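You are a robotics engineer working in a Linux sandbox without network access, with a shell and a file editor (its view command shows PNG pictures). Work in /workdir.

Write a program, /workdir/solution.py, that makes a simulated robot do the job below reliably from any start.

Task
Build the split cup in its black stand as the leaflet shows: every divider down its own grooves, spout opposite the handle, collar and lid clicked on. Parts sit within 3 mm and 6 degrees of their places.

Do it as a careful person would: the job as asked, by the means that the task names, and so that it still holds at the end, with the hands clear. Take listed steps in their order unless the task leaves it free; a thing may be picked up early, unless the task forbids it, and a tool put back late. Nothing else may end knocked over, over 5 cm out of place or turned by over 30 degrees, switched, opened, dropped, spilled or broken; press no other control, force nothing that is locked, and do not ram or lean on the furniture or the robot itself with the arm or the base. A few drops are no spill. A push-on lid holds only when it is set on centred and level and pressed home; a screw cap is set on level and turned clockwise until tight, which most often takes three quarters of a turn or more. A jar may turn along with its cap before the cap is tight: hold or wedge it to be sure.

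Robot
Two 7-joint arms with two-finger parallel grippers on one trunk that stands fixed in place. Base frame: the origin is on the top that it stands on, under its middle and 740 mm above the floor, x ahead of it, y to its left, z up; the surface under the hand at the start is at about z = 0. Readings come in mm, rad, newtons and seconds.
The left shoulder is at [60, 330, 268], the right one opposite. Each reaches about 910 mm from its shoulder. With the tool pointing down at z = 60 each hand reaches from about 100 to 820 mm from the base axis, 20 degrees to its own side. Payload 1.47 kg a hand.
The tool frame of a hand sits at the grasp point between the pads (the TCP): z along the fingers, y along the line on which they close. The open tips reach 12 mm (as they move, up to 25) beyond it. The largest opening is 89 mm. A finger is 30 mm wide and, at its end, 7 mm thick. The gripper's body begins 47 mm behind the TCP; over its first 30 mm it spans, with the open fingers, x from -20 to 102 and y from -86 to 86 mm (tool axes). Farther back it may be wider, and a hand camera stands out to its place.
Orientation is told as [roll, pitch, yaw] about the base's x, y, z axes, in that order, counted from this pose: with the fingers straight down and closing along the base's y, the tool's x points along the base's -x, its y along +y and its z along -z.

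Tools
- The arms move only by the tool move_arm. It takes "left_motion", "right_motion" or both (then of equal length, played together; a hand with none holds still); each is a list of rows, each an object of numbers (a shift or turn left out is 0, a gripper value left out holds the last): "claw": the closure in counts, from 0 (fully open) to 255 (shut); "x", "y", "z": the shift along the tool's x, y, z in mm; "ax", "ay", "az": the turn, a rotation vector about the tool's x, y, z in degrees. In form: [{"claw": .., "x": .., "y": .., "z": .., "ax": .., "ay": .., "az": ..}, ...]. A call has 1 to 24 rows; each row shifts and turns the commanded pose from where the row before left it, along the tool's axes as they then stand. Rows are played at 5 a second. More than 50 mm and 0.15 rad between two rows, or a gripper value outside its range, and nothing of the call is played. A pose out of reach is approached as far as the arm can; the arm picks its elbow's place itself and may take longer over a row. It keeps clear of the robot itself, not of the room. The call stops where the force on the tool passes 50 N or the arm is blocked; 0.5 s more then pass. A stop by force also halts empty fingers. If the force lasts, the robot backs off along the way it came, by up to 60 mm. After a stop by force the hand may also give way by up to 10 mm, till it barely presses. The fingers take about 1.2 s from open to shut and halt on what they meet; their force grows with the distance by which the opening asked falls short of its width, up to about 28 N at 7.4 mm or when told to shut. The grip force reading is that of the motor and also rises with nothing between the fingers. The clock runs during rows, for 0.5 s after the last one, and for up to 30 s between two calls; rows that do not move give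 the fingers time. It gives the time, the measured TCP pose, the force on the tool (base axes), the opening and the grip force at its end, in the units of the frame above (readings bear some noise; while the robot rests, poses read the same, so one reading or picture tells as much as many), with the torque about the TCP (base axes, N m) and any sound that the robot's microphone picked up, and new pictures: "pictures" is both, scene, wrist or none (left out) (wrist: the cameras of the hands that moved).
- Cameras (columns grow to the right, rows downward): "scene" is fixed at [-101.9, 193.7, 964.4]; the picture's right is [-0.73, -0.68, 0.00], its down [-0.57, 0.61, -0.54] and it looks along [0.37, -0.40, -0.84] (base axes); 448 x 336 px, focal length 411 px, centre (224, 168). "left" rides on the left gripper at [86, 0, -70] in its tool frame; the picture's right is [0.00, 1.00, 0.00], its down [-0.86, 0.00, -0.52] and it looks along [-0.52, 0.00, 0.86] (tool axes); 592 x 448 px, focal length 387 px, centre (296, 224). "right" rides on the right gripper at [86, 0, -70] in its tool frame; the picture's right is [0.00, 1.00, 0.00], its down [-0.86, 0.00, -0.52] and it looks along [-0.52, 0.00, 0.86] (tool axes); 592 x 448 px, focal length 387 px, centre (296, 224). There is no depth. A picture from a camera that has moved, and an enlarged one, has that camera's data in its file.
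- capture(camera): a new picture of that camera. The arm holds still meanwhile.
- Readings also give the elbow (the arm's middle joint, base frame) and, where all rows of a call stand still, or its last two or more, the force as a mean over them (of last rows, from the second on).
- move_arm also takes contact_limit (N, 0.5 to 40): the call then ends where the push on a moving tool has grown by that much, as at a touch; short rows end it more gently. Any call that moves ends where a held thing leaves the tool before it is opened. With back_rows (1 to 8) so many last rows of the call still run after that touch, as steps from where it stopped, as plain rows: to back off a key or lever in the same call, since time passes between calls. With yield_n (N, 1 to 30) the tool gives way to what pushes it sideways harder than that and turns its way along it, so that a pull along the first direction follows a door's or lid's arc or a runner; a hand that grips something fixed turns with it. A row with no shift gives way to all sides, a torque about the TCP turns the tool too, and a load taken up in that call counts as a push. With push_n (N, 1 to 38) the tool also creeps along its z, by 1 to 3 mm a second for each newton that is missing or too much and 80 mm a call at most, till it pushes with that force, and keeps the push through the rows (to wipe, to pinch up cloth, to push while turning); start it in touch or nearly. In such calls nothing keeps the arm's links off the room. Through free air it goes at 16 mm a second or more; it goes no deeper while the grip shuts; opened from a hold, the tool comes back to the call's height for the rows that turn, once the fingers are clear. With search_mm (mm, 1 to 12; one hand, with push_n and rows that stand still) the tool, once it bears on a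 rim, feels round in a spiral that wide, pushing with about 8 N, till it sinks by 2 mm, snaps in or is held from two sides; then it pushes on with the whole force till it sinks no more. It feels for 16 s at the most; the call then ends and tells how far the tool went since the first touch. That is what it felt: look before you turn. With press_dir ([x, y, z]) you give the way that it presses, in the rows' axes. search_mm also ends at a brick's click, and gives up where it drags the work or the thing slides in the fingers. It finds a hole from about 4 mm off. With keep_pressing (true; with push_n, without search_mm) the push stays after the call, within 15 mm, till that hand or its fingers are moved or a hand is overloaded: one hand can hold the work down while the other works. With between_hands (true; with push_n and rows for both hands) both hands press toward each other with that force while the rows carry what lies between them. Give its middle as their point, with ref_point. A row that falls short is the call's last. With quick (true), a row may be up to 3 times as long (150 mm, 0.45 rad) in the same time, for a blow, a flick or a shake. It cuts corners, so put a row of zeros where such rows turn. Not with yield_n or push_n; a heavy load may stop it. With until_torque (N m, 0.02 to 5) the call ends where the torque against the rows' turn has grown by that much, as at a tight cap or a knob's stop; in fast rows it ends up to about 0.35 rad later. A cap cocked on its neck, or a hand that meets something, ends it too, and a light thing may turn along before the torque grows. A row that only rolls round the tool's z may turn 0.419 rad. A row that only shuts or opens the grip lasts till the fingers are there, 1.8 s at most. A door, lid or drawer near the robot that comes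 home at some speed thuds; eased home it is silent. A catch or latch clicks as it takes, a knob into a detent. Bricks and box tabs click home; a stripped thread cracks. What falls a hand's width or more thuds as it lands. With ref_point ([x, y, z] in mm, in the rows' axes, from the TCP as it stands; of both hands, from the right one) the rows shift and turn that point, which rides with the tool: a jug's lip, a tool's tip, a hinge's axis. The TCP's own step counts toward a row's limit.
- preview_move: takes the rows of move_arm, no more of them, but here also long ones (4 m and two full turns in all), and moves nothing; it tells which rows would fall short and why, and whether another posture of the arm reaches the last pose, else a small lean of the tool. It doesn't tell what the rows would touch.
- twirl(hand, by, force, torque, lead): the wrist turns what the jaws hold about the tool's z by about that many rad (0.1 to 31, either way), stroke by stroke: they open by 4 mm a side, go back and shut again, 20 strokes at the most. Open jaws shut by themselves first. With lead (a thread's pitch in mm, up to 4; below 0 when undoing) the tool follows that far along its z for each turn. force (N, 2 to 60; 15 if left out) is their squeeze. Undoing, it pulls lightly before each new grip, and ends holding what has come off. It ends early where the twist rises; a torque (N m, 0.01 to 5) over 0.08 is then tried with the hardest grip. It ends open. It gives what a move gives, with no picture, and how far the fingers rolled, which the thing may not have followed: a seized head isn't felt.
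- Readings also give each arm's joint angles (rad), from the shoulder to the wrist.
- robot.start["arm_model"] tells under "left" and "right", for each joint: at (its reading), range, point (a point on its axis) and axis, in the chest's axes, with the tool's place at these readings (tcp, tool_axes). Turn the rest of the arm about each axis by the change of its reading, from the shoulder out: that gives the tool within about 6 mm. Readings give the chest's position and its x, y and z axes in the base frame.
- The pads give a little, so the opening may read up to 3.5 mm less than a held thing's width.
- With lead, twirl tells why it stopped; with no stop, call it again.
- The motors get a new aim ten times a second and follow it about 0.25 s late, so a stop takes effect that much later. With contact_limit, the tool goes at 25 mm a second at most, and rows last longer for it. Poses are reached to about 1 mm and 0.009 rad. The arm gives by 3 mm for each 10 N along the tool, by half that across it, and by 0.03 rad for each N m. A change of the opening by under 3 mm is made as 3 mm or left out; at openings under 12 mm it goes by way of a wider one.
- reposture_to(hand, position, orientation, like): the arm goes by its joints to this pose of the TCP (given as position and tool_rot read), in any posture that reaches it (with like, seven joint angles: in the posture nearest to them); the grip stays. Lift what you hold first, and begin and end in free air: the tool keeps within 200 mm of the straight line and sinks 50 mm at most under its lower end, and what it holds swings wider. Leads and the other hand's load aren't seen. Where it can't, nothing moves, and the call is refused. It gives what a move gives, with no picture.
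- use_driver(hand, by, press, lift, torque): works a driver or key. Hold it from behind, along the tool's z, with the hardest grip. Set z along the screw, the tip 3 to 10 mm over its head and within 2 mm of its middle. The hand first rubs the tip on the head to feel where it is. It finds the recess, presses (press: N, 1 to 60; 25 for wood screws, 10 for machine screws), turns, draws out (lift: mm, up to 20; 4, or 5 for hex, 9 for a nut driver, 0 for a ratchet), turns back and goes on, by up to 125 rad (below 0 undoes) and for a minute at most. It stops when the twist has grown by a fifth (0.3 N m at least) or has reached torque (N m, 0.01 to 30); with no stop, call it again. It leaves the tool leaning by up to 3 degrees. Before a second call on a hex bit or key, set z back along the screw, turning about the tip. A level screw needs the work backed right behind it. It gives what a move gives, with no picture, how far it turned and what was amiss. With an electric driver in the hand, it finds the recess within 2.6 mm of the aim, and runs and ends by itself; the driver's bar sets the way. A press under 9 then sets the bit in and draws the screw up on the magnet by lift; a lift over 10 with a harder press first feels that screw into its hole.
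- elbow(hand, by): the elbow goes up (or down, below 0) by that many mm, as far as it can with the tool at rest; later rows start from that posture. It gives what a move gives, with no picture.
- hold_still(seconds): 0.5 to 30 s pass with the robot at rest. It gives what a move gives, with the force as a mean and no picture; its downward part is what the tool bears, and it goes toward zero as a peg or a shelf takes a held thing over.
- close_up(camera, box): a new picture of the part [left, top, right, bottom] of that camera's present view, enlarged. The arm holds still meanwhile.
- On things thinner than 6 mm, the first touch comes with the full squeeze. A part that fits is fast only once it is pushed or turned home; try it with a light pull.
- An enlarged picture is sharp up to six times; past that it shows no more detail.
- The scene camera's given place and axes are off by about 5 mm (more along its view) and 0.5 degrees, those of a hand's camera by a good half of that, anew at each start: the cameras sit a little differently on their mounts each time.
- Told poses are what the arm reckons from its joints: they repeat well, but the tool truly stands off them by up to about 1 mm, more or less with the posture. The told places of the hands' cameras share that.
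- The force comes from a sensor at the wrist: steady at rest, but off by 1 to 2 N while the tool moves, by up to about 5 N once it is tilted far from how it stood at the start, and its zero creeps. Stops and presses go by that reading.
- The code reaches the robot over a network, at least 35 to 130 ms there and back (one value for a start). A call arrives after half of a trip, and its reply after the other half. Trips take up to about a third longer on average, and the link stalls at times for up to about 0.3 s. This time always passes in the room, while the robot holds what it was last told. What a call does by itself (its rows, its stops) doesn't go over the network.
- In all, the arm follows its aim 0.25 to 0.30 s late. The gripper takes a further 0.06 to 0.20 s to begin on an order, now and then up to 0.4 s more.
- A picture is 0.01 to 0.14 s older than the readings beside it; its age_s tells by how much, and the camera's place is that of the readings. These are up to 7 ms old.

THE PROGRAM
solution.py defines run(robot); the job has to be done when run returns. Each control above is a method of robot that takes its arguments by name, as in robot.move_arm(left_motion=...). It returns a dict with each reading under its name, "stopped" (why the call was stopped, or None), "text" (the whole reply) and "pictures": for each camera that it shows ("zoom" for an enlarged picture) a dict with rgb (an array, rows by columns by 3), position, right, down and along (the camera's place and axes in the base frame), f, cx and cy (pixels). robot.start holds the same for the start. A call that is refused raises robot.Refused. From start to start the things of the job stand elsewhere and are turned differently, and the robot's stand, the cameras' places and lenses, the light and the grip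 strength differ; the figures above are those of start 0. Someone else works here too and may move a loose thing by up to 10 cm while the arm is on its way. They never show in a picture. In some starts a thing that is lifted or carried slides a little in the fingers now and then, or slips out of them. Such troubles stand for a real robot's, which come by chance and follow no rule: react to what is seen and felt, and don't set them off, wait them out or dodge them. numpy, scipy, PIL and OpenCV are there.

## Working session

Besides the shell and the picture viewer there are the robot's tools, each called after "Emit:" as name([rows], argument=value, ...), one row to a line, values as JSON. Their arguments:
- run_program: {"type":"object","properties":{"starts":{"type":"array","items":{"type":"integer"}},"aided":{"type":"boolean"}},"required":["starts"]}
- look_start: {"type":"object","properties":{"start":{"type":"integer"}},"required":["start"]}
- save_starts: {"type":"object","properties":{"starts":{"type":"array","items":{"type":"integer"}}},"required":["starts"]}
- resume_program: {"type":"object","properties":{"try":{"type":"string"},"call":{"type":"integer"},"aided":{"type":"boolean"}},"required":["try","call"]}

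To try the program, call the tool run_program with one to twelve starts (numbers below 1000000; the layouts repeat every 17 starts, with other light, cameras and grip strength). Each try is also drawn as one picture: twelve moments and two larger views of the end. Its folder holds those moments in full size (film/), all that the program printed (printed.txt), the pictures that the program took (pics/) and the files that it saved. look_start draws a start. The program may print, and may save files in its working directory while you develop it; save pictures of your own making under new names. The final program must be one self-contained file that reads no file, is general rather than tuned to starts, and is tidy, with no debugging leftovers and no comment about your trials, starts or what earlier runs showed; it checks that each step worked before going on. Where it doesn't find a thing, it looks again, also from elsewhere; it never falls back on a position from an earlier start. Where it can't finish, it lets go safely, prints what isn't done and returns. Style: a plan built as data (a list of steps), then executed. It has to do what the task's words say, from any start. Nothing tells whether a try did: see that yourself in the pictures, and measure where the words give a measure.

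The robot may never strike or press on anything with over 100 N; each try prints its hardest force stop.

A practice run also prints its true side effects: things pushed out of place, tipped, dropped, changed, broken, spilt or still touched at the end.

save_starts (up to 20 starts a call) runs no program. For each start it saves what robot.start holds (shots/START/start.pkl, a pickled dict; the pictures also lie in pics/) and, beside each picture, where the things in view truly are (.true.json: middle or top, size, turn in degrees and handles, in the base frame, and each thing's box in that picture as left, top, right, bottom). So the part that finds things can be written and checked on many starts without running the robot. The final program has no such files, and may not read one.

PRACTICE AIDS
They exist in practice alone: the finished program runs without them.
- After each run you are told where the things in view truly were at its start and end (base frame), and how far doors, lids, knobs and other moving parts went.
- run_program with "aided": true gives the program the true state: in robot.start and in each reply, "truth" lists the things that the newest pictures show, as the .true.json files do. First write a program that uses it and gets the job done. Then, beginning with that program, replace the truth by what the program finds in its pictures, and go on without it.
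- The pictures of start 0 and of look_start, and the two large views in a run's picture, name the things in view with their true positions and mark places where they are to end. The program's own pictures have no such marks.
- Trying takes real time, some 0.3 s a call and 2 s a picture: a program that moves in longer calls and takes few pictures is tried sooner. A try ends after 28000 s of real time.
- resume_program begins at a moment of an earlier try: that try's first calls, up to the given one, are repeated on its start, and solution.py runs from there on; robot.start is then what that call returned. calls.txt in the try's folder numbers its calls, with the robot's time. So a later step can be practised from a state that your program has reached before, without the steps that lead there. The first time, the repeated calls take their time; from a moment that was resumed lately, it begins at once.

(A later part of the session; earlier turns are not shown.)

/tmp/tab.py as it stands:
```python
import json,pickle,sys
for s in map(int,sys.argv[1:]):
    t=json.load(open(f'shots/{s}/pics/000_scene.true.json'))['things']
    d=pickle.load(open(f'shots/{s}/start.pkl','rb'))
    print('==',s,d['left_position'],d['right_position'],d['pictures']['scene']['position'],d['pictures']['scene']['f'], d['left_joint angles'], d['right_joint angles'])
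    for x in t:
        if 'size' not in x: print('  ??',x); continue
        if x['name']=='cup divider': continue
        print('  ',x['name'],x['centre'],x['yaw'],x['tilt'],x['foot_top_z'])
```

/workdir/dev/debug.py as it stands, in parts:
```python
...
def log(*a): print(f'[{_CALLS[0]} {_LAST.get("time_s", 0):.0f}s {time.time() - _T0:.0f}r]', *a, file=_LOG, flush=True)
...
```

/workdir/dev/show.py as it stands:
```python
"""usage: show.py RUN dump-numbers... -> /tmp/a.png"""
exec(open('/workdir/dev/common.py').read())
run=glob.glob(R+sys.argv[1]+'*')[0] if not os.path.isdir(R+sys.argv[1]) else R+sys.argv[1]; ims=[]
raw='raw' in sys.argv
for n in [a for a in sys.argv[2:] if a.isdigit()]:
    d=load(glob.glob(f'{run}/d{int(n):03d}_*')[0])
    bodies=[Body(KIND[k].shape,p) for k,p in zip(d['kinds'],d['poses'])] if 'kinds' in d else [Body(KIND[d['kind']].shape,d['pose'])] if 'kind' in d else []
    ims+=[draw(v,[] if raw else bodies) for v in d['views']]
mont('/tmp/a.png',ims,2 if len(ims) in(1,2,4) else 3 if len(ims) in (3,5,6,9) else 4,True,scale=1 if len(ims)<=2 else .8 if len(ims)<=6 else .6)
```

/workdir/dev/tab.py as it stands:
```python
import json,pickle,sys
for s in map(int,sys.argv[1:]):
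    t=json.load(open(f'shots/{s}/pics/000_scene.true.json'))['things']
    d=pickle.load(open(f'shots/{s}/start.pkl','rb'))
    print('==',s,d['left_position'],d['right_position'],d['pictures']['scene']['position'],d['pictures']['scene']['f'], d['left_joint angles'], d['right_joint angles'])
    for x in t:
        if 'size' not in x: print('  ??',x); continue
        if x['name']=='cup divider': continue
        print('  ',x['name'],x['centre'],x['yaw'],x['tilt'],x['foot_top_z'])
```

Emit:
run_program(starts=[0,1,3,4,5,6,7,8], aided=true)

```text
start 0: the program ran to its end; ended at 125 s after 74 calls; force stops 0; side effects: none; picture: runs/015_start0/film.png
truly, at the start (base frame, mm): cup stand middle [394.0, -205.0, 11.0], turned -26.0 degrees; split cup middle [197.0, -288.0, 40.0], turned 101.0 degrees; cup divider middle [449.0, 164.0, 47.0], turned -90.0 degrees; cup divider middle [269.0, 36.0, 47.0], turned -90.0 degrees; cup divider middle [269.0, 164.0, 47.0], turned -90.0 degrees; cup divider middle [449.0, 36.0, 47.0], turned -90.0 degrees; cup divider middle [359.0, 36.0, 47.0], turned -90.0 degrees; cup divider middle [359.0, 164.0, 47.0], turned -90.0 degrees; cup handle middle [325.0, -453.0, 34.0], turned 157.0 degrees; spout comb middle [220.0, -453.0, 26.0], turned 4.0 degrees; spout collar middle [264.0, -692.0, 20.0], turned 156.0 degrees; cup lid middle [493.0, -634.0, 23.0], turned 32.0 degrees; parts board middle [335.0, -535.0, 11.0], turned -86.0 degrees; parts board middle [358.0, 100.0, 14.0], turned -90.0 degrees; split cup leaflet middle [615.0, -217.0, 133.0], turned -93.0 degrees
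truly, at the end (base frame, mm): cup stand middle [394.0, -205.0, 11.0], turned -26.0 degrees; split cup middle [197.0, -288.0, 40.0], turned 101.0 degrees; cup divider middle [449.0, 164.0, 47.0], turned -90.0 degrees; cup divider middle [269.0, 36.0, 47.0], turned -90.0 degrees; cup divider middle [269.0, 164.0, 47.0], turned -90.0 degrees; cup divider middle [449.0, 36.0, 47.0], turned -90.0 degrees; cup divider middle [359.0, 36.0, 47.0], turned -90.0 degrees; cup divider middle [359.0, 164.0, 47.0], turned -90.0 degrees; cup handle middle [325.0, -453.0, 34.0], turned 157.0 degrees; spout comb middle [220.0, -453.0, 26.0], turned 4.0 degrees; spout collar middle [264.0, -692.0, 20.0], turned 156.0 degrees; cup lid middle [493.0, -634.0, 23.0], turned 32.0 degrees; parts board middle [335.0, -535.0, 11.0], turned -86.0 degrees; split cup leaflet middle [615.0, -217.0, 133.0], turned -93.0 degrees
 68, in call
           ~~~~~~~~~~~~^^
Refused: it found no way there; nothing moved

start 1: the program ran to its end; ended at 630 s after 417 calls; force stops 0; side effects: none; picture: runs/015_start1/film.png
truly, at the start (base frame, mm): cup stand middle [365.0, -196.0, 11.0], turned 43.0 degrees; split cup middle [366.0, -429.0, 49.0], turned -96.0 degrees; cup divider middle [444.0, 164.0, 47.0], turned -91.0 degrees; cup divider middle [262.0, 38.0, 47.0], turned -91.0 degrees; cup divider middle [264.0, 166.0, 47.0], turned -91.0 degrees; cup divider middle [442.0, 36.0, 47.0], turned -91.0 degrees; cup divider middle [352.0, 37.0, 47.0], turned -91.0 degrees; cup divider middle [354.0, 165.0, 47.0], turned -91.0 degrees; spout comb middle [203.0, -432.0, 26.0], turned -2.0 degrees; spout collar middle [162.0, -582.0, 23.0], turned -116.0 degrees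; cup lid middle [414.0, -638.0, 25.0], turned -55.0 degrees; parts board middle [310.0, -525.0, 11.0], turned -92.0 degrees; split cup leaflet middle [617.0, -202.0, 133.0], turned -89.0 degrees; parts board middle [352.0, 101.0, 14.0], turned -91.0 degrees
truly, at the end (base frame, mm): cup stand middle [365.0, -196.0, 11.0], turned 43.0 degrees; split cup middle [370.0, -197.0, 52.0], turned 0.0 degrees; cup divider middle [365.0, -202.0, 54.0], turned -1.0 degrees; cup divider middle [366.0, -189.0, 54.0], turned 0.0 degrees; cup divider middle [366.0, -177.0, 54.0], turned -1.0 degrees; cup divider middle [365.0, -214.0, 54.0], turned 0.0 degrees; cup divider middle [365.0, -165.0, 54.0], turned 0.0 degrees; cup divider middle [365.0, -227.0, 54.0], turned 0.0 degrees; cup handle middle [440.0, -196.0, 55.0], turned 0.0 degrees; spout comb middle [293.0, -197.0, 112.0], turned -179.0 degrees; spout collar middle [348.0, -196.0, 100.0], turned 1.0 degrees; cup lid middle [366.0, -196.0, 124.0], turned 5.0 degrees; parts board middle [310.0, -525.0, 11.0], turned -92.0 degrees

start 3: the program ran to its end; ended at 8 s after 4 calls; force stops 0; side effects: none; picture: runs/015_start3/film.png
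truly, at the start (base frame, mm): cup stand middle [383.0, -167.0, 11.0], turned -72.0 degrees; split cup middle [154.0, -120.0, 40.0], turned 121.0 degrees; cup divider middle [435.0, 270.0, 47.0], turned -87.0 degrees; cup divider middle [262.0, 133.0, 47.0], turned -87.0 degrees; cup divider middle [255.0, 260.0, 47.0], turned -87.0 degrees; cup divider middle [442.0, 142.0, 47.0], turned -87.0 degrees; cup divider middle [352.0, 137.0, 47.0], turned -87.0 degrees; cup divider middle [345.0, 265.0, 47.0], turned -87.0 degrees; cup handle middle [457.0, -461.0, 34.0], turned -136.0 degrees; spout comb middle [245.0, -370.0, 26.0], turned 0.0 degrees; spout collar middle [222.0, -571.0, 20.0], turned 81.0 degrees; cup lid middle [430.0, -600.0, 23.0], turned -132.0 degrees; parts board middle [347.0, 201.0, 14.0], turned -87.0 degrees; parts board middle [355.0, -460.0, 11.0], turned -90.0 degrees; split cup leaflet middle [629.0, -121.0, 133.0], turned -90.0 degrees
truly, at the end (base frame, mm): cup stand middle [383.0, -167.0, 11.0], turned -72.0 degrees; split cup middle [154.0, -120.0, 40.0], turned 121.0 degrees; cup divider middle [435.0, 270.0, 47.0], turned -87.0 degrees; cup divider middle [262.0, 133.0, 47.0], turned -87.0 degrees; cup divider middle [255.0, 260.0, 47.0], turned -87.0 degrees; cup divider middle [442.0, 142.0, 47.0], turned -87.0 degrees; cup divider middle [352.0, 137.0, 47.0], turned -87.0 degrees; cup divider middle [345.0, 265.0, 47.0], turned -87.0 degrees; cup handle middle [457.0, -461.0, 34.0], turned -136.0 degrees; spout comb middle [245.0, -370.0, 26.0], turned 0.0 degrees; spout collar middle [222.0, -571.0, 20.0], turned 81.0 degrees; cup lid middle [430.0, -600.0, 23.0], turned -132.0 degrees; parts board middle [355.0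, -460.0, 11.0], turned -90.0 degrees; split cup leaflet middle [629.0, -121.0, 133.0], turned -90.0 degrees
e)
    ~~~~~~~~~~~^^^^^^^^^^^^^^^^^^^^^^^^^^^
  File "solution.py", line 1032, in travel
    raise Trouble(f'the {arm.side} arm finds no free way')
<run_path>.Trouble: the right arm finds no free way

start 4: the program ran to its end; ended at 768 s after 496 calls; force stops 0; side effects: none; picture: runs/015_start4/film.png
truly, at the start (base frame, mm): cup stand middle [364.0, -184.0, 11.0], turned 34.0 degrees; split cup middle [421.0, -472.0, 49.0], turned -86.0 degrees; cup divider middle [433.0, 156.0, 47.0], turned -94.0 degrees; cup divider middle [246.0, 39.0, 47.0], turned -94.0 degrees; cup divider middle [254.0, 167.0, 47.0], turned -94.0 degrees; cup divider middle [425.0, 28.0, 47.0], turned -94.0 degrees; cup divider middle [336.0, 33.0, 47.0], turned -94.0 degrees; cup divider middle [344.0, 161.0, 47.0], turned -94.0 degrees; cup handle middle [293.0, -342.0, 25.0], turned -154.0 degrees; spout comb middle [236.0, -428.0, 26.0], turned -8.0 degrees; spout collar middle [173.0, -611.0, 22.0], turned 131.0 degrees; cup lid middle [490.0, -636.0, 21.0], turned -22.0 degrees; split cup leaflet middle [617.0, -184.0, 133.0], turned -93.0 degrees; parts board middle [333.0, -532.0, 11.0], turned -98.0 degrees; parts board middle [339.0, 97.0, 14.0], turned -94.0 degrees
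truly, at the end (base frame, mm): cup stand middle [364.0, -184.0, 11.0], turned 34.0 degrees; split cup middle [369.0, -185.0, 52.0], turned -2.0 degrees; cup divider middle [366.0, -152.0, 54.0], turned -2.0 degrees; cup handle middle [438.0, -186.0, 55.0], turned -2.0 degrees; spout comb middle [292.0, -182.0, 112.0], turned 179.0 degrees; spout collar middle [347.0, -183.0, 100.0], turned -1.0 degrees; cup lid middle [365.0, -183.0, 124.0], turned 30.0 degrees; parts board middle [333.0, -532.0, 11.0], turned -98.0 degrees

start 5: the program ran to its end; ended at 693 s after 460 calls; force stops 0; side effects: none; picture: runs/015_start5/film.png
truly, at the start (base frame, mm): cup stand middle [370.0, -239.0, 11.0], turned -90.0 degrees; split cup middle [381.0, -396.0, 49.0], turned -71.0 degrees; cup divider middle [449.0, 164.0, 47.0], turned -90.0 degrees; cup divider middle [269.0, 36.0, 47.0], turned -90.0 degrees; cup divider middle [269.0, 164.0, 47.0], turned -90.0 degrees; cup divider middle [449.0, 36.0, 47.0], turned -90.0 degrees; cup divider middle [359.0, 36.0, 47.0], turned -90.0 degrees; cup divider middle [359.0, 164.0, 47.0], turned -90.0 degrees; cup handle middle [558.0, -512.0, 25.0], turned -133.0 degrees; spout comb middle [191.0, -398.0, 26.0], turned 7.0 degrees; spout collar middle [202.0, -618.0, 21.0], turned -16.0 degrees; cup lid middle [385.0, -601.0, 25.0], turned -106.0 degrees; parts board middle [358.0, 100.0, 14.0], turned -90.0 degrees; split cup leaflet middle [626.0, -257.0, 133.0], turned -89.0 degrees; parts board middle [310.0, -475.0, 11.0], turned -83.0 degrees
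truly, at the end (base frame, mm): cup stand middle [370.0, -239.0, 11.0], turned -90.0 degrees; split cup middle [374.0, -240.0, 52.0], turned -2.0 degrees; cup divider middle [371.0, -245.0, 54.0], turned -2.0 degrees; cup divider middle [370.0, -233.0, 54.0], turned -2.0 degrees; cup divider middle [371.0, -220.0, 54.0], turned -2.0 degrees; cup divider middle [370.0, -258.0, 54.0], turned -2.0 degrees; cup divider middle [371.0, -208.0, 54.0], turned -2.0 degrees; cup divider middle [369.0, -270.0, 54.0], turned -2.0 degrees; cup handle middle [444.0, -241.0, 55.0], turned -2.0 degrees; spout comb middle [191.0, -398.0, 26.0], turned 7.0 degrees; spout collar middle [353.0, -239.0, 100.0], turned -1.0 degrees; cup lid middle [385.0, -601.0, 25.0], turned -106.0 degrees; split cup leaflet middle [626.0, -257.0, 133.0], turned -89.0 degrees; parts board middle [310.0, -475.0, 11.0], turned -83.0 degrees; parts board middle [358.0, 100.0, 14.0], turned -90.0 degrees
a, **k); after(out, *a, **k); return out
  File "solution.py", line 1258, in choose_grasp
    raise Trouble(f'no hand can get at the {part.kind.name}')
<run_path>.Trouble: no hand can get at the comb

start 6: the program ran to its end; ended at 630 s after 426 calls; force stops 0; side effects: none; picture: runs/015_start6/film.png
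truly, at the start (base frame, mm): cup stand middle [374.0, -246.0, 11.0], turned 7.0 degrees; split cup middle [372.0, -440.0, 49.0], turned -93.0 degrees; cup divider middle [423.0, 158.0, 47.0], turned -95.0 degrees; cup divider middle [232.0, 47.0, 47.0], turned -95.0 degrees; cup divider middle [244.0, 174.0, 47.0], turned -95.0 degrees; cup divider middle [412.0, 30.0, 47.0], turned -95.0 degrees; cup divider middle [322.0, 38.0, 47.0], turned -95.0 degrees; cup divider middle [334.0, 166.0, 47.0], turned -95.0 degrees; cup handle middle [333.0, -75.0, 25.0], turned -178.0 degrees; spout comb middle [209.0, -445.0, 26.0], turned 8.0 degrees; spout collar middle [276.0, -639.0, 24.0], turned -107.0 degrees; cup lid middle [494.0, -637.0, 23.0], turned 45.0 degrees; parts board middle [330.0, -518.0, 11.0], turned -82.0 degrees; parts board middle [327.0, 102.0, 14.0], turned -95.0 degrees; split cup leaflet middle [622.0, -251.0, 133.0], turned -87.0 degrees
truly, at the end (base frame, mm): cup stand middle [374.0, -246.0, 11.0], turned 7.0 degrees; split cup middle [379.0, -248.0, 52.0], turned 1.0 degrees; cup divider middle [375.0, -252.0, 54.0], turned 1.0 degrees; cup divider middle [375.0, -240.0, 54.0], turned 1.0 degrees; cup divider middle [375.0, -228.0, 54.0], turned 1.0 degrees; cup divider middle [376.0, -265.0, 54.0], turned 1.0 degrees; cup divider middle [376.0, -277.0, 54.0], turned 1.0 degrees; cup divider middle [374.0, -215.0, 54.0], turned 1.0 degrees; cup handle middle [449.0, -245.0, 55.0], turned 1.0 degrees; spout comb middle [302.0, -247.0, 112.0], turned -179.0 degrees; spout collar middle [357.0, -247.0, 100.0], turned 1.0 degrees; cup lid middle [375.0, -246.0, 124.0], turned 78.0 degrees; parts board middle [330.0, -518.0, 11.0],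 turned -82.0 degrees

start 7: the program ran to its end; ended at 548 s after 358 calls; force stops 0; side effects: none; picture: runs/015_start7/film.png
truly, at the start (base frame, mm): cup stand middle [365.0, 143.0, 11.0], turned 178.0 degrees; split cup middle [437.0, -49.0, 49.0], turned -78.0 degrees; cup divider middle [426.0, 571.0, 47.0], turned -86.0 degrees; cup divider middle [254.0, 432.0, 47.0], turned -86.0 degrees; cup divider middle [246.0, 560.0, 47.0], turned -86.0 degrees; cup divider middle [434.0, 443.0, 47.0], turned -86.0 degrees; cup divider middle [344.0, 438.0, 47.0], turned -86.0 degrees; cup divider middle [336.0, 565.0, 47.0], turned -86.0 degrees; cup handle middle [562.0, -239.0, 25.0], turned 66.0 degrees; spout comb middle [248.0, -30.0, 26.0], turned 0.0 degrees; spout collar middle [132.0, 121.0, 15.0], turned 97.0 degrees; cup lid middle [279.0, -123.0, 25.0], turned -86.0 degrees; parts board middle [339.0, 501.0, 14.0], turned -86.0 degrees; parts board middle [358.0, -120.0, 11.0], turned -90.0 degrees; split cup leaflet middle [612.0, 203.0, 133.0], turned -89.0 degrees
truly, at the end (base frame, mm): cup stand middle [365.0, 143.0, 11.0], turned 178.0 degrees; split cup middle [369.0, 142.0, 52.0], turned 0.0 degrees; cup divider middle [366.0, 138.0, 54.0], turned -180.0 degrees; cup divider middle [365.0, 150.0, 54.0], turned -180.0 degrees; cup divider middle [365.0, 163.0, 54.0], turned -180.0 degrees; cup divider middle [364.0, 125.0, 54.0], turned -180.0 degrees; cup divider middle [364.0, 175.0, 54.0], turned -180.0 degrees; cup divider middle [365.0, 113.0, 54.0], turned -180.0 degrees; cup handle middle [439.0, 145.0, 55.0], turned 0.0 degrees; spout comb middle [248.0, -30.0, 26.0], turned 0.0 degrees; spout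 collar middle [132.0, 121.0, 15.0], turned 97.0 degrees; cup lid middle [279.0, -123.0, 25.0], turned -86.0 degrees; parts board middle [339.0, 501.0, 14.0], turned -86.0 degrees; parts board middle [358.0, -120.0, 11.0], turned -90.0 degrees
, part, grasp)
    ~~~~~~~~~^^^^^^^^^^^^^^^^^^
  File "solution.py", line 1293, in take
    raise Trouble(f'the fingers missed the {part.kind.name}')
<run_path>.Trouble: the fingers missed the collar

start 8: the program ran to its end; ended at 376 s after 247 calls; force stops 0; side effects: none; picture: runs/015_start8/film.png
truly, at the start (base frame, mm): cup stand middle [373.0, -177.0, 11.0], turned -41.0 degrees; split cup middle [375.0, -395.0, 49.0], turned -135.0 degrees; cup divider middle [427.0, 156.0, 47.0], turned -93.0 degrees; cup divider middle [241.0, 38.0, 47.0], turned -93.0 degrees; cup divider middle [248.0, 166.0, 47.0], turned -93.0 degrees; cup divider middle [420.0, 28.0, 47.0], turned -93.0 degrees; cup divider middle [330.0, 33.0, 47.0], turned -93.0 degrees; cup handle middle [180.0, -411.0, 25.0], turned -96.0 degrees; spout comb middle [248.0, -430.0, 26.0], turned 0.0 degrees; spout collar middle [294.0, -616.0, 24.0], turned 16.0 degrees; cup lid middle [595.0, -520.0, 16.0], turned -111.0 degrees; parts board middle [358.0, -520.0, 11.0], turned -90.0 degrees; split cup leaflet middle [618.0, -168.0, 133.0], turned -87.0 degrees; parts board middle [333.0, 97.0, 14.0], turned -93.0 degrees
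truly, at the end (base frame, mm): cup stand middle [373.0, -177.0, 11.0], turned -41.0 degrees; split cup middle [378.0, -180.0, 52.0], turned 2.0 degrees; cup divider middle [374.0, -184.0, 54.0], turned 2.0 degrees; cup divider middle [374.0, -172.0, 54.0], turned 2.0 degrees; cup divider middle [377.0, -330.0, 2.0], turned 16.0 degrees; cup divider middle [375.0, -197.0, 54.0], turned 2.0 degrees; cup divider middle [375.0, -210.0, 54.0], turned 2.0 degrees; cup divider middle [338.0, 161.0, 47.0], turned -93.0 degrees; cup handle middle [180.0, -411.0, 25.0], turned -96.0 degrees; spout comb middle [248.0, -430.0, 26.0], turned 0.0 degrees; spout collar middle [294.0, -616.0, 24.0], turned 16.0 degrees; cup lid middle [595.0, -520.0, 16.0], turned -111.0 degrees; parts board middle [358.0, -520.0, 11.0], turned -90.0 degrees; split cup leaflet middle [618.0, -168.0, 133.0], turned -87.0 degrees
ine 802, in solve
    wrists = poses[:, :3, 3] - 247 * poses[:, :3, 2] - self.pivots[0]
             ~~~~~^^^^^^^^^^
IndexError: too many indices for array: array is 1-dimensional, but 3 were indexed
```

```bash
cd /workdir; cat > dev/tr.sh <<'E'
#!/bin/sh
# usage: tr.sh RUNPREFIX -> troubles of all these runs
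for d in /workdir/runs/$1*; do echo "## $(basename $d) $(tail -1 $d/log.txt | cut -c1-20)"; awk '/STEP/{s=$6} /TROUBLE|REFUSED|truth|heard.: .(thud|crack)/{print "s" s, $0}' $d/log.txt | sed "s/'orientation.*\]}//; s/\([0-9]\)\.[0-9]\{3,\}/\1/g" | cut -c1-${2:-210} | head -${3:-14}; done
E
chmod +x dev/tr.sh; dev/tr.sh 015
```

```text
## 015_start0 
s0 [54 108s 155r] REFUSED reposture_to {'hand': 'left', 'position': [241, -303, 196], 'orientation': [0, 0, 2], 'like': [1, 0, -0, 1, -0, 1 it found no way there; nothing moved
s0 [55 108s 155r] REFUSED reposture_to {'hand': 'left', 'position': [240, -270, 196], 'orientation': [0, 0, -2], 'like': [1, 0, -0, 1, -0, 1 it found no way there; nothing moved
s0 [59 114s 160r] REFUSED reposture_to {'hand': 'left', 'position': [242, -282, 138], 'orientation': [-0, 4e-05, 1], 'like': [1, 0, -0, 1, -0, 1 it found no way there; nothing moved
s0 [59 114s 160r] TROUBLE Refused('it found no way there; nothing moved') <- attempt fetch travel jump _answer
s0 [60 114s 161r]    truth cup stand [394.0, -205.0, 11.0] -26.0 0
s0 [60 114s 161r]    truth split cup [197.0, -288.0, 40.0] 101.0 0
s0 [61 114s 161r] REFUSED reposture_to {'hand': 'left', 'position': [240, -270, 196], 'orientation': [0, 0, -2], 'like': [1, 0, -0, 1, -0, 1 it found no way there; nothing moved
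s0 [66 120s 165r] REFUSED reposture_to {'hand': 'left', 'position': [242, -282, 138], 'orientation': [-0, 0, 1], 'like': [1, 0, -0, 1, -0, 1 it found no way there; nothing moved
s0 [66 120s 165r] TROUBLE Refused('it found no way there; nothing moved') <- attempt fetch travel jump _answer
s0 [67 120s 166r]    truth cup stand [394.0, -205.0, 11.0] -26.0 0
s0 [67 120s 166r]    truth split cup [197.0, -288.0, 40.0] 101.0 0
s0 [68 120s 166r] REFUSED reposture_to {'hand': 'left', 'position': [240, -270, 196], 'orientation': [0, 0, -2], 'like': [1, 0, -0, 1, -0, 1 it found no way there; nothing moved
s0 [73 125s 172r] REFUSED reposture_to {'hand': 'left', 'position': [242, -283, 138], 'orientation': [-0, 0, 1], 'like': [1, 0, -0, 1, -0, 1 it found no way there; nothing moved
s0 [73 125s 172r] TROUBLE Refused('it found no way there; nothing moved') <- attempt fetch travel jump _answer
## 015_start1 [417 630s 679r]   ri
## 015_start3 
## 015_start4 [496 768s 787r]   ri
s6 [290 486s 542r] TROUBLE Trouble('the orange divider slipped out of the fingers') <- attempt fetch move mind_load
s6 [291 486s 543r]    truth cup stand [364.0, -184.0, 11.0] 34.0 0
s6 [291 486s 543r]    truth cup divider [364.0, -191.0, 54.0] -2.0 0
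s6 [291 486s 543r]    truth cup divider [365.0, -179.0, 54.0] -2.0 0
s6 [291 486s 543r]    truth cup divider [365.0, -166.0, 54.0] -2.0 0
s6 [291 486s 543r]    truth cup divider [363.0, -203.0, 54.0] -2.0 0
s6 [291 486s 543r]    truth cup divider [363.0, -216.0, 54.0] -2.0 0
s6 [291 486s 543r]    truth cup divider [344.0, 161.0, 47.0] -94.0 2
## 015_start5 
s0 [77 152s 201r] TROUBLE Trouble('the cup is not where it was') <- attempt fetch _s sight
s0 [78 152s 202r]    truth cup stand [370.0, -239.0, 11.0] -90.0 0
s0 [78 152s 202r]    truth split cup [381.0, -396.0, 49.0] -71.0 0
s7 [303 488s 550r] TROUBLE Trouble('no camera can get a view') <- attempt part_for locate discover inspect take_view
s7 [304 488s 552r]    truth cup stand [370.0, -239.0, 11.0] -90.0 0
s7 [304 488s 552r]    truth cup handle [558.0, -512.0, 25.0] -133.0 0
s9 [457 692s 720r] TROUBLE Trouble('no hand can get at the comb') <- attempt fetch choose_grasp
s9 [458 692s 720r]    truth cup stand [370.0, -239.0, 11.0] -90.0 0
s9 [458 692s 720r]    truth spout comb [191.0, -398.0, 26.0] 7.0 0
s9 [458 692s 720r] TROUBLE Trouble('no hand can get at the comb') <- attempt fetch choose_grasp
s9 [459 692s 721r]    truth cup stand [370.0, -239.0, 11.0] -90.0 0
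s9 [459 692s 721r]    truth spout comb [191.0, -398.0, 26.0] 7.0 0
s9 [459 692s 721r] TROUBLE Trouble('no hand can get at the comb') <- attempt fetch choose_grasp
s9 [460 692s 721r]    truth cup stand [370.0, -239.0, 11.0] -90.0 0
## 015_start6 [426 630s 685r]   ri
## 015_start7 
s8 [317 481s 539r] TROUBLE Trouble('the fingers missed the collar') <- attempt fetch take
s8 [318 481s 539r]    truth cup stand [365.0, 143.0, 11.0] 178.0 0
s8 [318 481s 539r]    truth spout collar [132.0, 121.0, 15.0] 97.0 0
s8 [337 516s 559r] TROUBLE Trouble('the fingers missed the collar') <- attempt fetch take
s8 [338 516s 559r]    truth cup stand [365.0, 143.0, 11.0] 178.0 0
s8 [338 516s 559r]    truth spout collar [132.0, 121.0, 15.0] 97.0 0
s8 [357 548s 578r] TROUBLE Trouble('the fingers missed the collar') <- attempt fetch take
s8 [358 548s 578r]    truth cup stand [365.0, 143.0, 11.0] 178.0 0
s8 [358 548s 578r]    truth spout collar [132.0, 121.0, 15.0] 97.0 0
## 015_start8 
s2 [133 231s 292r] TROUBLE Trouble('the yellow divider is not in its seat') <- attempt check
s2 [134 231s 293r]    truth cup stand [373.0, -177.0, 11.0] -41.0 0
s2 [134 231s 293r]    truth cup divider [427.0, 156.0, 47.0] -93.0 1
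s2 [134 231s 293r]    truth cup divider [241.0, 38.0, 47.0] -93.0 1
s2 [134 231s 293r]    truth cup divider [248.0, 166.0, 47.0] -93.0 1
s2 [134 231s 293r]    truth cup divider [375.0, -197.0, 54.0] 1.0 0
s2 [134 231s 293r]    truth cup divider [374.0, -210.0, 54.0] 1.0 0
s2 [134 231s 293r]    truth cup divider [338.0, 161.0, 47.0] -93.0 1
s2 [172 273s 346r]     move_arm stopped: None {'heard': 'thud'}
s5 [246 375s 455r] TROUBLE IndexError('too many indices for array: array is 1-dimensional, but 3 were indexed') <- attempt fetch choose_grasp solve
s5 [247 375s 456r]    truth cup stand [373.0, -177.0, 11.0] -41.0 0
s5 [247 375s 456r]    truth cup divider [374.0, -184.0, 54.0] 2.0 0
s5 [247 375s 456r]    truth cup divider [374.0, -172.0, 54.0] 2.0 0
s5 [247 375s 456r]    truth cup divider [377.0, -330.0, 2.0] 16.0 90
```

```bash
cd /workdir && grep -h "GRASP\|REFUSED\|left jump" runs/015_start0/log.txt | sed "s/\(\.[0-9][0-9]\)[0-9]*/\1/g" | cut -c1-250 | tail -22 | head -10; head -8 runs/015_start3/log.txt | cut -c1-200; python3 dev/tab.py 3 | head -1;  sed -n '/STEP 8/,/TROUBLE/p' runs/015_start7/log.txt | cut -c1-200; grep -h "handle\|cup " runs/015_start5/log.txt | cut -c1-200 | head -24
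```

```text
[23 46s 73r]   left jump [302.5 470.  300. ] yaw 30.0 z[ 0.  0. -1.] err [ 0.44 -0.62 -0.1 ] dq 0.0 w 89.0
[25 51s 77r]   left jump [ 252.5 -335.   236.5] yaw -40.1 z[ 0.01 -0.02 -1.  ] err [-1.11  1.45 -0.35] dq 0.04 w 89.0
[28 59s 91r]   left jump [501.6 121.2 233.5] yaw -40.1 z[ 0.01 -0.02 -1.  ] err [-0.42 -0.63 -0.25] dq 0.05 w 89.0
[30 62s 94r]   left jump [319.8  -8.7 233.5] yaw -40.1 z[ 0.01 -0.02 -1.  ] err [ 1.03  0.71 -0.15] dq 0.05 w 89.0
[32 66s 99r]   left jump [501.9  -7.9 233.5] yaw -40.1 z[ 0.01 -0.02 -1.  ] err [-0.92 -1.25 -0.45] dq 0.02 w 89.0
[34 69s 103r]   left jump [321.  122.3 233.5] yaw -40.1 z[ 0.01 -0.02 -1.  ] err [-0.   -0.58  0.35] dq 0.01 w 89.0
[36 72s 107r]   left jump [410.5 122.1 233.5] yaw -40.1 z[ 0.01 -0.02 -1.  ] err [-0.29 -0.21  0.15] dq 0.02 w 89.0
[38 75s 111r]   left jump [412.3  -7.5 233.5] yaw -40.1 z[ 0.01 -0.02 -1.  ] err [-0.08  1.06 -0.25] dq 0.16 w 89.0
[41 82s 118r]   left jump [200.2 715.3 330. ] yaw 70.0 z[ 0.  0. -1.] err [ 1.3 -0.4 -0.3] dq 0.05 w 89.0
[50 101s 149r] GRASP cup left builds True cost 0 [ 242.5 -282.9   79.8] yaw -79.2 z[ 0. -0. -1.]
[1 2s 2r]   left move [452.5  98.2 331.3] err [-0.4   0.2   0.59] [0. 0. 0.] f [-0.2 -0.2  0. ] w 88.8 
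[3 7s 5r]   left jump [200.3 715.3 331.3] yaw 70.0 z[-0.  0. -1.] err [-0.6   0.8   0.59] dq 0.05 w 88.8
[4 8s 6r]   left move [200.3 715.3 330. ] err [ 0.3 -0.1 -0.1] [-0.11  0.11  0.01] f [ 0.1 -0.5  0.1] w 88.8 {'contact_limit': 8}
[4 8s 8r] Traceback (most recent call last):
  File "solution.py", line 1504, in run
    try: _run(Spy(robot))
         ~~~~^^^^^^^^^^^^
  File "solution.py", line 1402, in run
== 3 [452.5, 98.2, 250.6] [500.5, -376.0, 242.7] [  60.6 -167.9 1178.2] 455.9 [0.475, -0.059, 0.058, 2.042, 0.003, 1.159, -2.609] [1.431, -0.585, -1.299, 2.073, -0.586, 1.297, -2.78]
[302 459s 526r] =========== STEP 8 collar
[302 459s 526r] GRASP collar right builds True cost 0 [178.7 146.2  36.7] yaw 97.2 z[ 0.  0. -1.]
[304 464s 529r]   left jump [200.  715.3 330. ] yaw 70.0 z[ 0.  0. -1.] err [ 1.1 -0.8 -0.1] dq 0.05 w 88.8
[305 465s 529r]   right move [443.3 144.4 139.2] err [-0.   -0.05 -0.47] [-0.14 -0.05  0.17] f [-0.3 -0.1 -0.3] w 28.4 
[306 466s 530r]   right jump [178.5 121.9 168.8] yaw -2.7 z[ 0.02 -0.   -1.  ] err [-0.49 -0.29  0.36] dq 0.16 w 28.4
[307 468s 531r]   right opening 88.8 -> 88.8 f [-0.4  0.3  0. ]
[308 468s 532r] sight collar [-1.03  0.86 -0.17  0.2   0.17  0.11] [0.87] d049_sight_collar.pkl
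[309 470s 533r]   right opening 29.3 -> 28.8 f [-0.3  0.2  0. ]
[310 472s 534r]   right move [178.5 121.9 344.2] err [ 0.01 -0.49 -0.42] [ 0.01 -0.01 -0.07] f [-0.4  0.2 -0.1] w 28.8 
[311 475s 535r]   right jump [178.1 145.3 344. ] yaw 97.4 z[-0.  0. -1.] err [ 0.38 -0.08  0.36] dq 0.22 w 28.8
[312 476s 536r]     move_arm stopped: None {'right hand out of reach, approached as far as the arm can': 'row 1 (row 1: the arm would meet the other arm; short by 7.0 mm and 0.0 rad)'}
[312 476s 536r]   right move [178.1 145.3  86.4] err [  0.28   0.12 236.64] [-0.12  0.05  0.14] f [-0.4  0.1  0.1] w 28.8 {'contact_limit': 8}
[313 476s 537r] sight collar [ 0.01 -0.7   0.27 -0.14 -0.11  0.02] [0.86 0.89] d050_sight_collar.pkl
[314 478s 538r]     move_arm stopped: None {'right hand out of reach, approached as far as the arm can': 'row 1 (row 1: the arm would meet the other arm; short by 18.0 mm and 0.0 rad)'}
[314 478s 538r]   right move [178.7 145.3  68.8] err [ -0.25   0.14 254.14] [ 0.03 -0.06  0.16] f [-0.5  0.1  0.2] w 28.8 {'contact_limit': 5}
[315 479s 538r]     move_arm stopped: None {'right hand out of reach, approached as far as the arm can': 'row 1 (row 1: the arm would meet the other arm; short by 16.0 mm and 0.0 rad)'}
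[315 479s 538r]   right move [178.7 145.4  36.8] err [ -0.32   0.03 286.14] [ 0.14 -0.06  0.16] f [-0.4  0.   0.1] w 28.8 {'contact_limit': 5}
[316 480s 539r]   right opening 0 -> 0.0 f [-0.4  0.1  0.1]
[317 481s 539r]   right opening 29.3 -> 28.8 f [-0.3  0.1  0. ]
[317 481s 539r] TROUBLE Trouble('the fingers missed the collar') <- attempt fetch take
[23 46s 82r] recognise cup [ 377. -396.   45.] -> [ 381.2 -391.5    8.5] yaw -77.9 z[-0. -0.  1.] score 0.63 141 d003_rec_cup.pkl
[55 113s 166r] recognise handle [ 388. -330.   12.] -> [ 403.8 -289.2   58.9] yaw 33.0 z[ 0.01 -0.06 -1.  ] score 0.36 -43 d013_rec_handle.pkl
[60 123s 173r] recognise handle [212. 148.  30.] -> [197.1 202.1  17.4] yaw -179.9 z[-0.   -1.   -0.01] score 0.17 -121 d014_rec_handle.pkl
[64 130s 180r] recognise handle [ 332. -626.   30.] -> [ 346.  -637.    49.8] yaw 138.0 z[-0.02 -0.02 -1.  ] score 0.25 -59 d015_rec_handle.pkl
[68 137s 186r] recognise handle [231. 171.  12.] -> [227.3 180.8  -0.8] yaw 88.9 z[ 0.01 -0.05  1.  ] score 0.06 -104 d016_rec_handle.pkl
[73 146s 193r] recognise handle [ 355. -320.   12.] -> [ 401.1 -308.1    8.3] yaw -82.7 z[-0.99 -0.13 -0.03] score 0.29 -62 d017_rec_handle.pkl
[75 148s 196r] recognise handle [ 530. -294.   30.] -> [ 540.2 -272.6   57.6] yaw -84.0 z[-0. -0. -1.] score 0.12 -80 d018_rec_handle.pkl
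[75 148s 196r] GRASP cup right builds True cost 0 [ 334.7 -401.4   88.8] yaw -77.9 z[ 0.  0. -1.]
[77 152s 201r] sight cup [ 0.16  0.53 -0.07  0.11 -0.02 -1.31] [0.58] d019_sight_cup.pkl
[77 152s 201r] TROUBLE Trouble('the cup is not where it was') <- attempt fetch _s sight
[78 152s 202r]    truth cup stand [370.0, -239.0, 11.0] -90.0 0
[78 152s 202r]    truth split cup [381.0, -396.0, 49.0] -71.0 0
[82 158s 209r] recognise cup [ 379. -394.   45.] -> [ 381.6 -391.6    8.8] yaw 101.2 z[-0.  0.  1.] score 0.59 82 d020_rec_cup.pkl
[84 162s 214r] recognise cup [ 398. -570.   45.] -> [ 384.4 -605.4    5.4] yaw 103.7 z[0.03 0.16 0.99] score 0.14 -640 d021_rec_cup.pkl
[86 166s 219r] recognise cup [ 259. -404.   45.] -> [ 261.  -413.8   11.3] yaw -157.5 z[ 0.01 -0.11  0.99] score 0.13 -762 d022_rec_cup.pkl
[88 169s 224r] recognise cup [ 266. -485.   45.] -> [ 274.5 -505.7   13.4] yaw -167.2 z[-0.02 -0.18  0.98] score 0.13 -745 d023_rec_cup.pkl
[90 174s 229r] recognise cup [ 312. -399.   45.] -> [ 327.4 -404.5   -3.5] yaw 66.3 z[ 0.01 -0.    1.  ] score 0.22 -637 d024_rec_cup.pkl
[93 181s 236r] recognise cup [  41. -761.   45.] -> [  58.6 -763.4    6.1] yaw -90.0 z[ 0.15 -0.12  0.98] score 0.08 -896 d025_rec_cup.pkl
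[98 192s 249r] recognise cup [ 380. -396.   45.] -> [ 381.2 -391.2    8.4] yaw -71.4 z[-0. -0.  1.] score 0.89 627 d026_rec_cup.pkl
[98 192s 249r] GRASP cup right builds True cost 0 [ 336.1 -406.5   88.7] yaw -71.4 z[ 0.  0. -1.]
[100 197s 254r] sight cup [ 0.52  0.51  0.29  0.01 -0.15  0.04] [0.9] d027_sight_cup.pkl
[103 202s 258r] sight cup [-0.36 -0.64  0.04 -0.13  0.02 -0.07] [0.9  0.91] d028_sight_cup.pkl
[285 462s 530r] =========== STEP 7 handle
[304 488s 552r]    truth cup stand [370.0, -239.0, 11.0] -90.0 0
```

```bash
cd /workdir && sed -n '/STEP 2/,/TROUBLE/p' runs/015_start8/log.txt | cut -c1-230 | tail -14; sed -n '/STEP 6/,/TROUBLE/p' runs/015_start4/log.txt | cut -c1-230 | tail -6
```

```text
[119 213s 266r]   left move [421.5  27.6 200.6] err [-0.28  0.3   0.61] [-0.06  0.17 -0.09] f [ 0.  -0.3 -0.3] w 2.9 
[120 216s 270r]   left jump [ 374.8 -196.4  200.7] yaw 0.6 z[ 0.01  0.   -1.  ] err [ 0.11 -0.14 -0.46] dq 0.02 w 2.9
[121 217s 271r]   left move [ 374.8 -196.4  196.4] err [ 0.11 -0.04 -0.19] [0.07 0.04 0.3 ] f [-0.1 -0.3 -0.3] w 2.9 {'contact_limit': 8}
[122 219s 274r]   right jump [ 422.1 -324.2  229.4] yaw -69.5 z[-0.14  0.38 -0.92] err [ 1.01  1.72 -0.18] dq 0.01 w 88.7
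[124 219s 276r] pair d024_pair_yellow_divider.pkl part [ 0.07 -0.04  0.1  -0.05  0.02 -0.04] [1.   0.94] base [ 0.26 -0.51  0.04 -0.1  -0.03 -0.01] [0.87 0.86] rel [  0.4  -18.14  99.84  -0.06  -0.33 179.66]
[125 220s 277r]   left move [ 378.1 -193.7  185.9] err [-0.   -0.01 -0.06] [ 0.15  0.1  -0.12] f [-0.3 -0.3  0. ] w 2.9 
[126 221s 278r]   left move [ 375.1 -196.7  181.9] err [-0.3  -0.01 -0.16] [ 0.27  0.1  -0.12] f [-0.1 -0.5  0.2] w 2.9 
[127 222s 279r]   left move [ 375.1 -196.7  177.9] err [ 0.2  -0.11 -0.36] [ 0.27  0.1  -0.12] f [-0.1 -0.4 -0.1] w 2.9 
[128 223s 281r]   left move [ 375.1 -196.7  173.4] err [ 0.1  -0.41  0.04] [ 0.27  0.1  -0.12] f [-0.2 -0.4  0.1] w 2.9 {'pace': 1.5}
[129 228s 288r]   left move [ 375.1 -196.7  116.3] err [-0.   -0.31 -1.12] [ 0.27  0.1  -0.12] f [-0.3 -0.3 -0.1] w 2.9 {'pace': 2, 'contact_limit': 5}
[130 230s 290r]   left opening 16.9 -> 16.7 f [-0.1 -0.3  0.1]
[131 231s 291r]   left move [ 374.8 -196.7  151.3] err [ 0.09  0.07 -0.62] [ 0.27  0.1  -0.12] f [ 0.  -0.5  0. ] w 16.7 
[133 231s 292r] pair d025_pair_yellow_divider.pkl part [ 1.13 -0.14 -2.17 -0.05  0.03  0.13] [0.95 0.74] base [-0.05  0.28  0.18  0.07 -0.04  0.07] [0.88 0.82] rel [  -1.1   -18.89    1.67   -0.02   -0.03 -179.94]
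[133 231s 292r] TROUBLE Trouble('the yellow divider is not in its seat') <- attempt check
[286 479s 538r] sight orange divider [-0.29 -0.17  0.24 -0.05  0.07 -0.08] [0.99 1.  ] d051_sight_orange_divider.pkl
[287 481s 539r]   left move [346.  161.2 125.9] err [-0.48  0.26 -0.06] [ 0.13 -0.12 -0.03] f [-0.1 -0.3  0.6] w 25.2 {'contact_limit': 5}
[288 483s 540r]   left move [345.1 161.3  93.9] err [ 0.29  0.41 -0.07] [ 0.13 -0.12 -0.14] f [ 0.  -0.4  0.5] w 25.2 {'contact_limit': 5}
[289 484s 541r]   left opening 0 -> 2.9 f [-0.3 -0.1  0.5]
[290 486s 542r]     move_arm stopped: stopped in row 5 (left hand): the held thing left the tool; the commanded p {}
[290 486s 542r] TROUBLE Trouble('the orange divider slipped out of the fingers') <- attempt fetch move mind_load
```

```bash
cd /workdir && python3 dev/show.py 015_start5 3 19 20 26 && cp /tmp/a.png /tmp/b.png && python3 dev/show.py 015_start8 25
```

```text
(no output)
```

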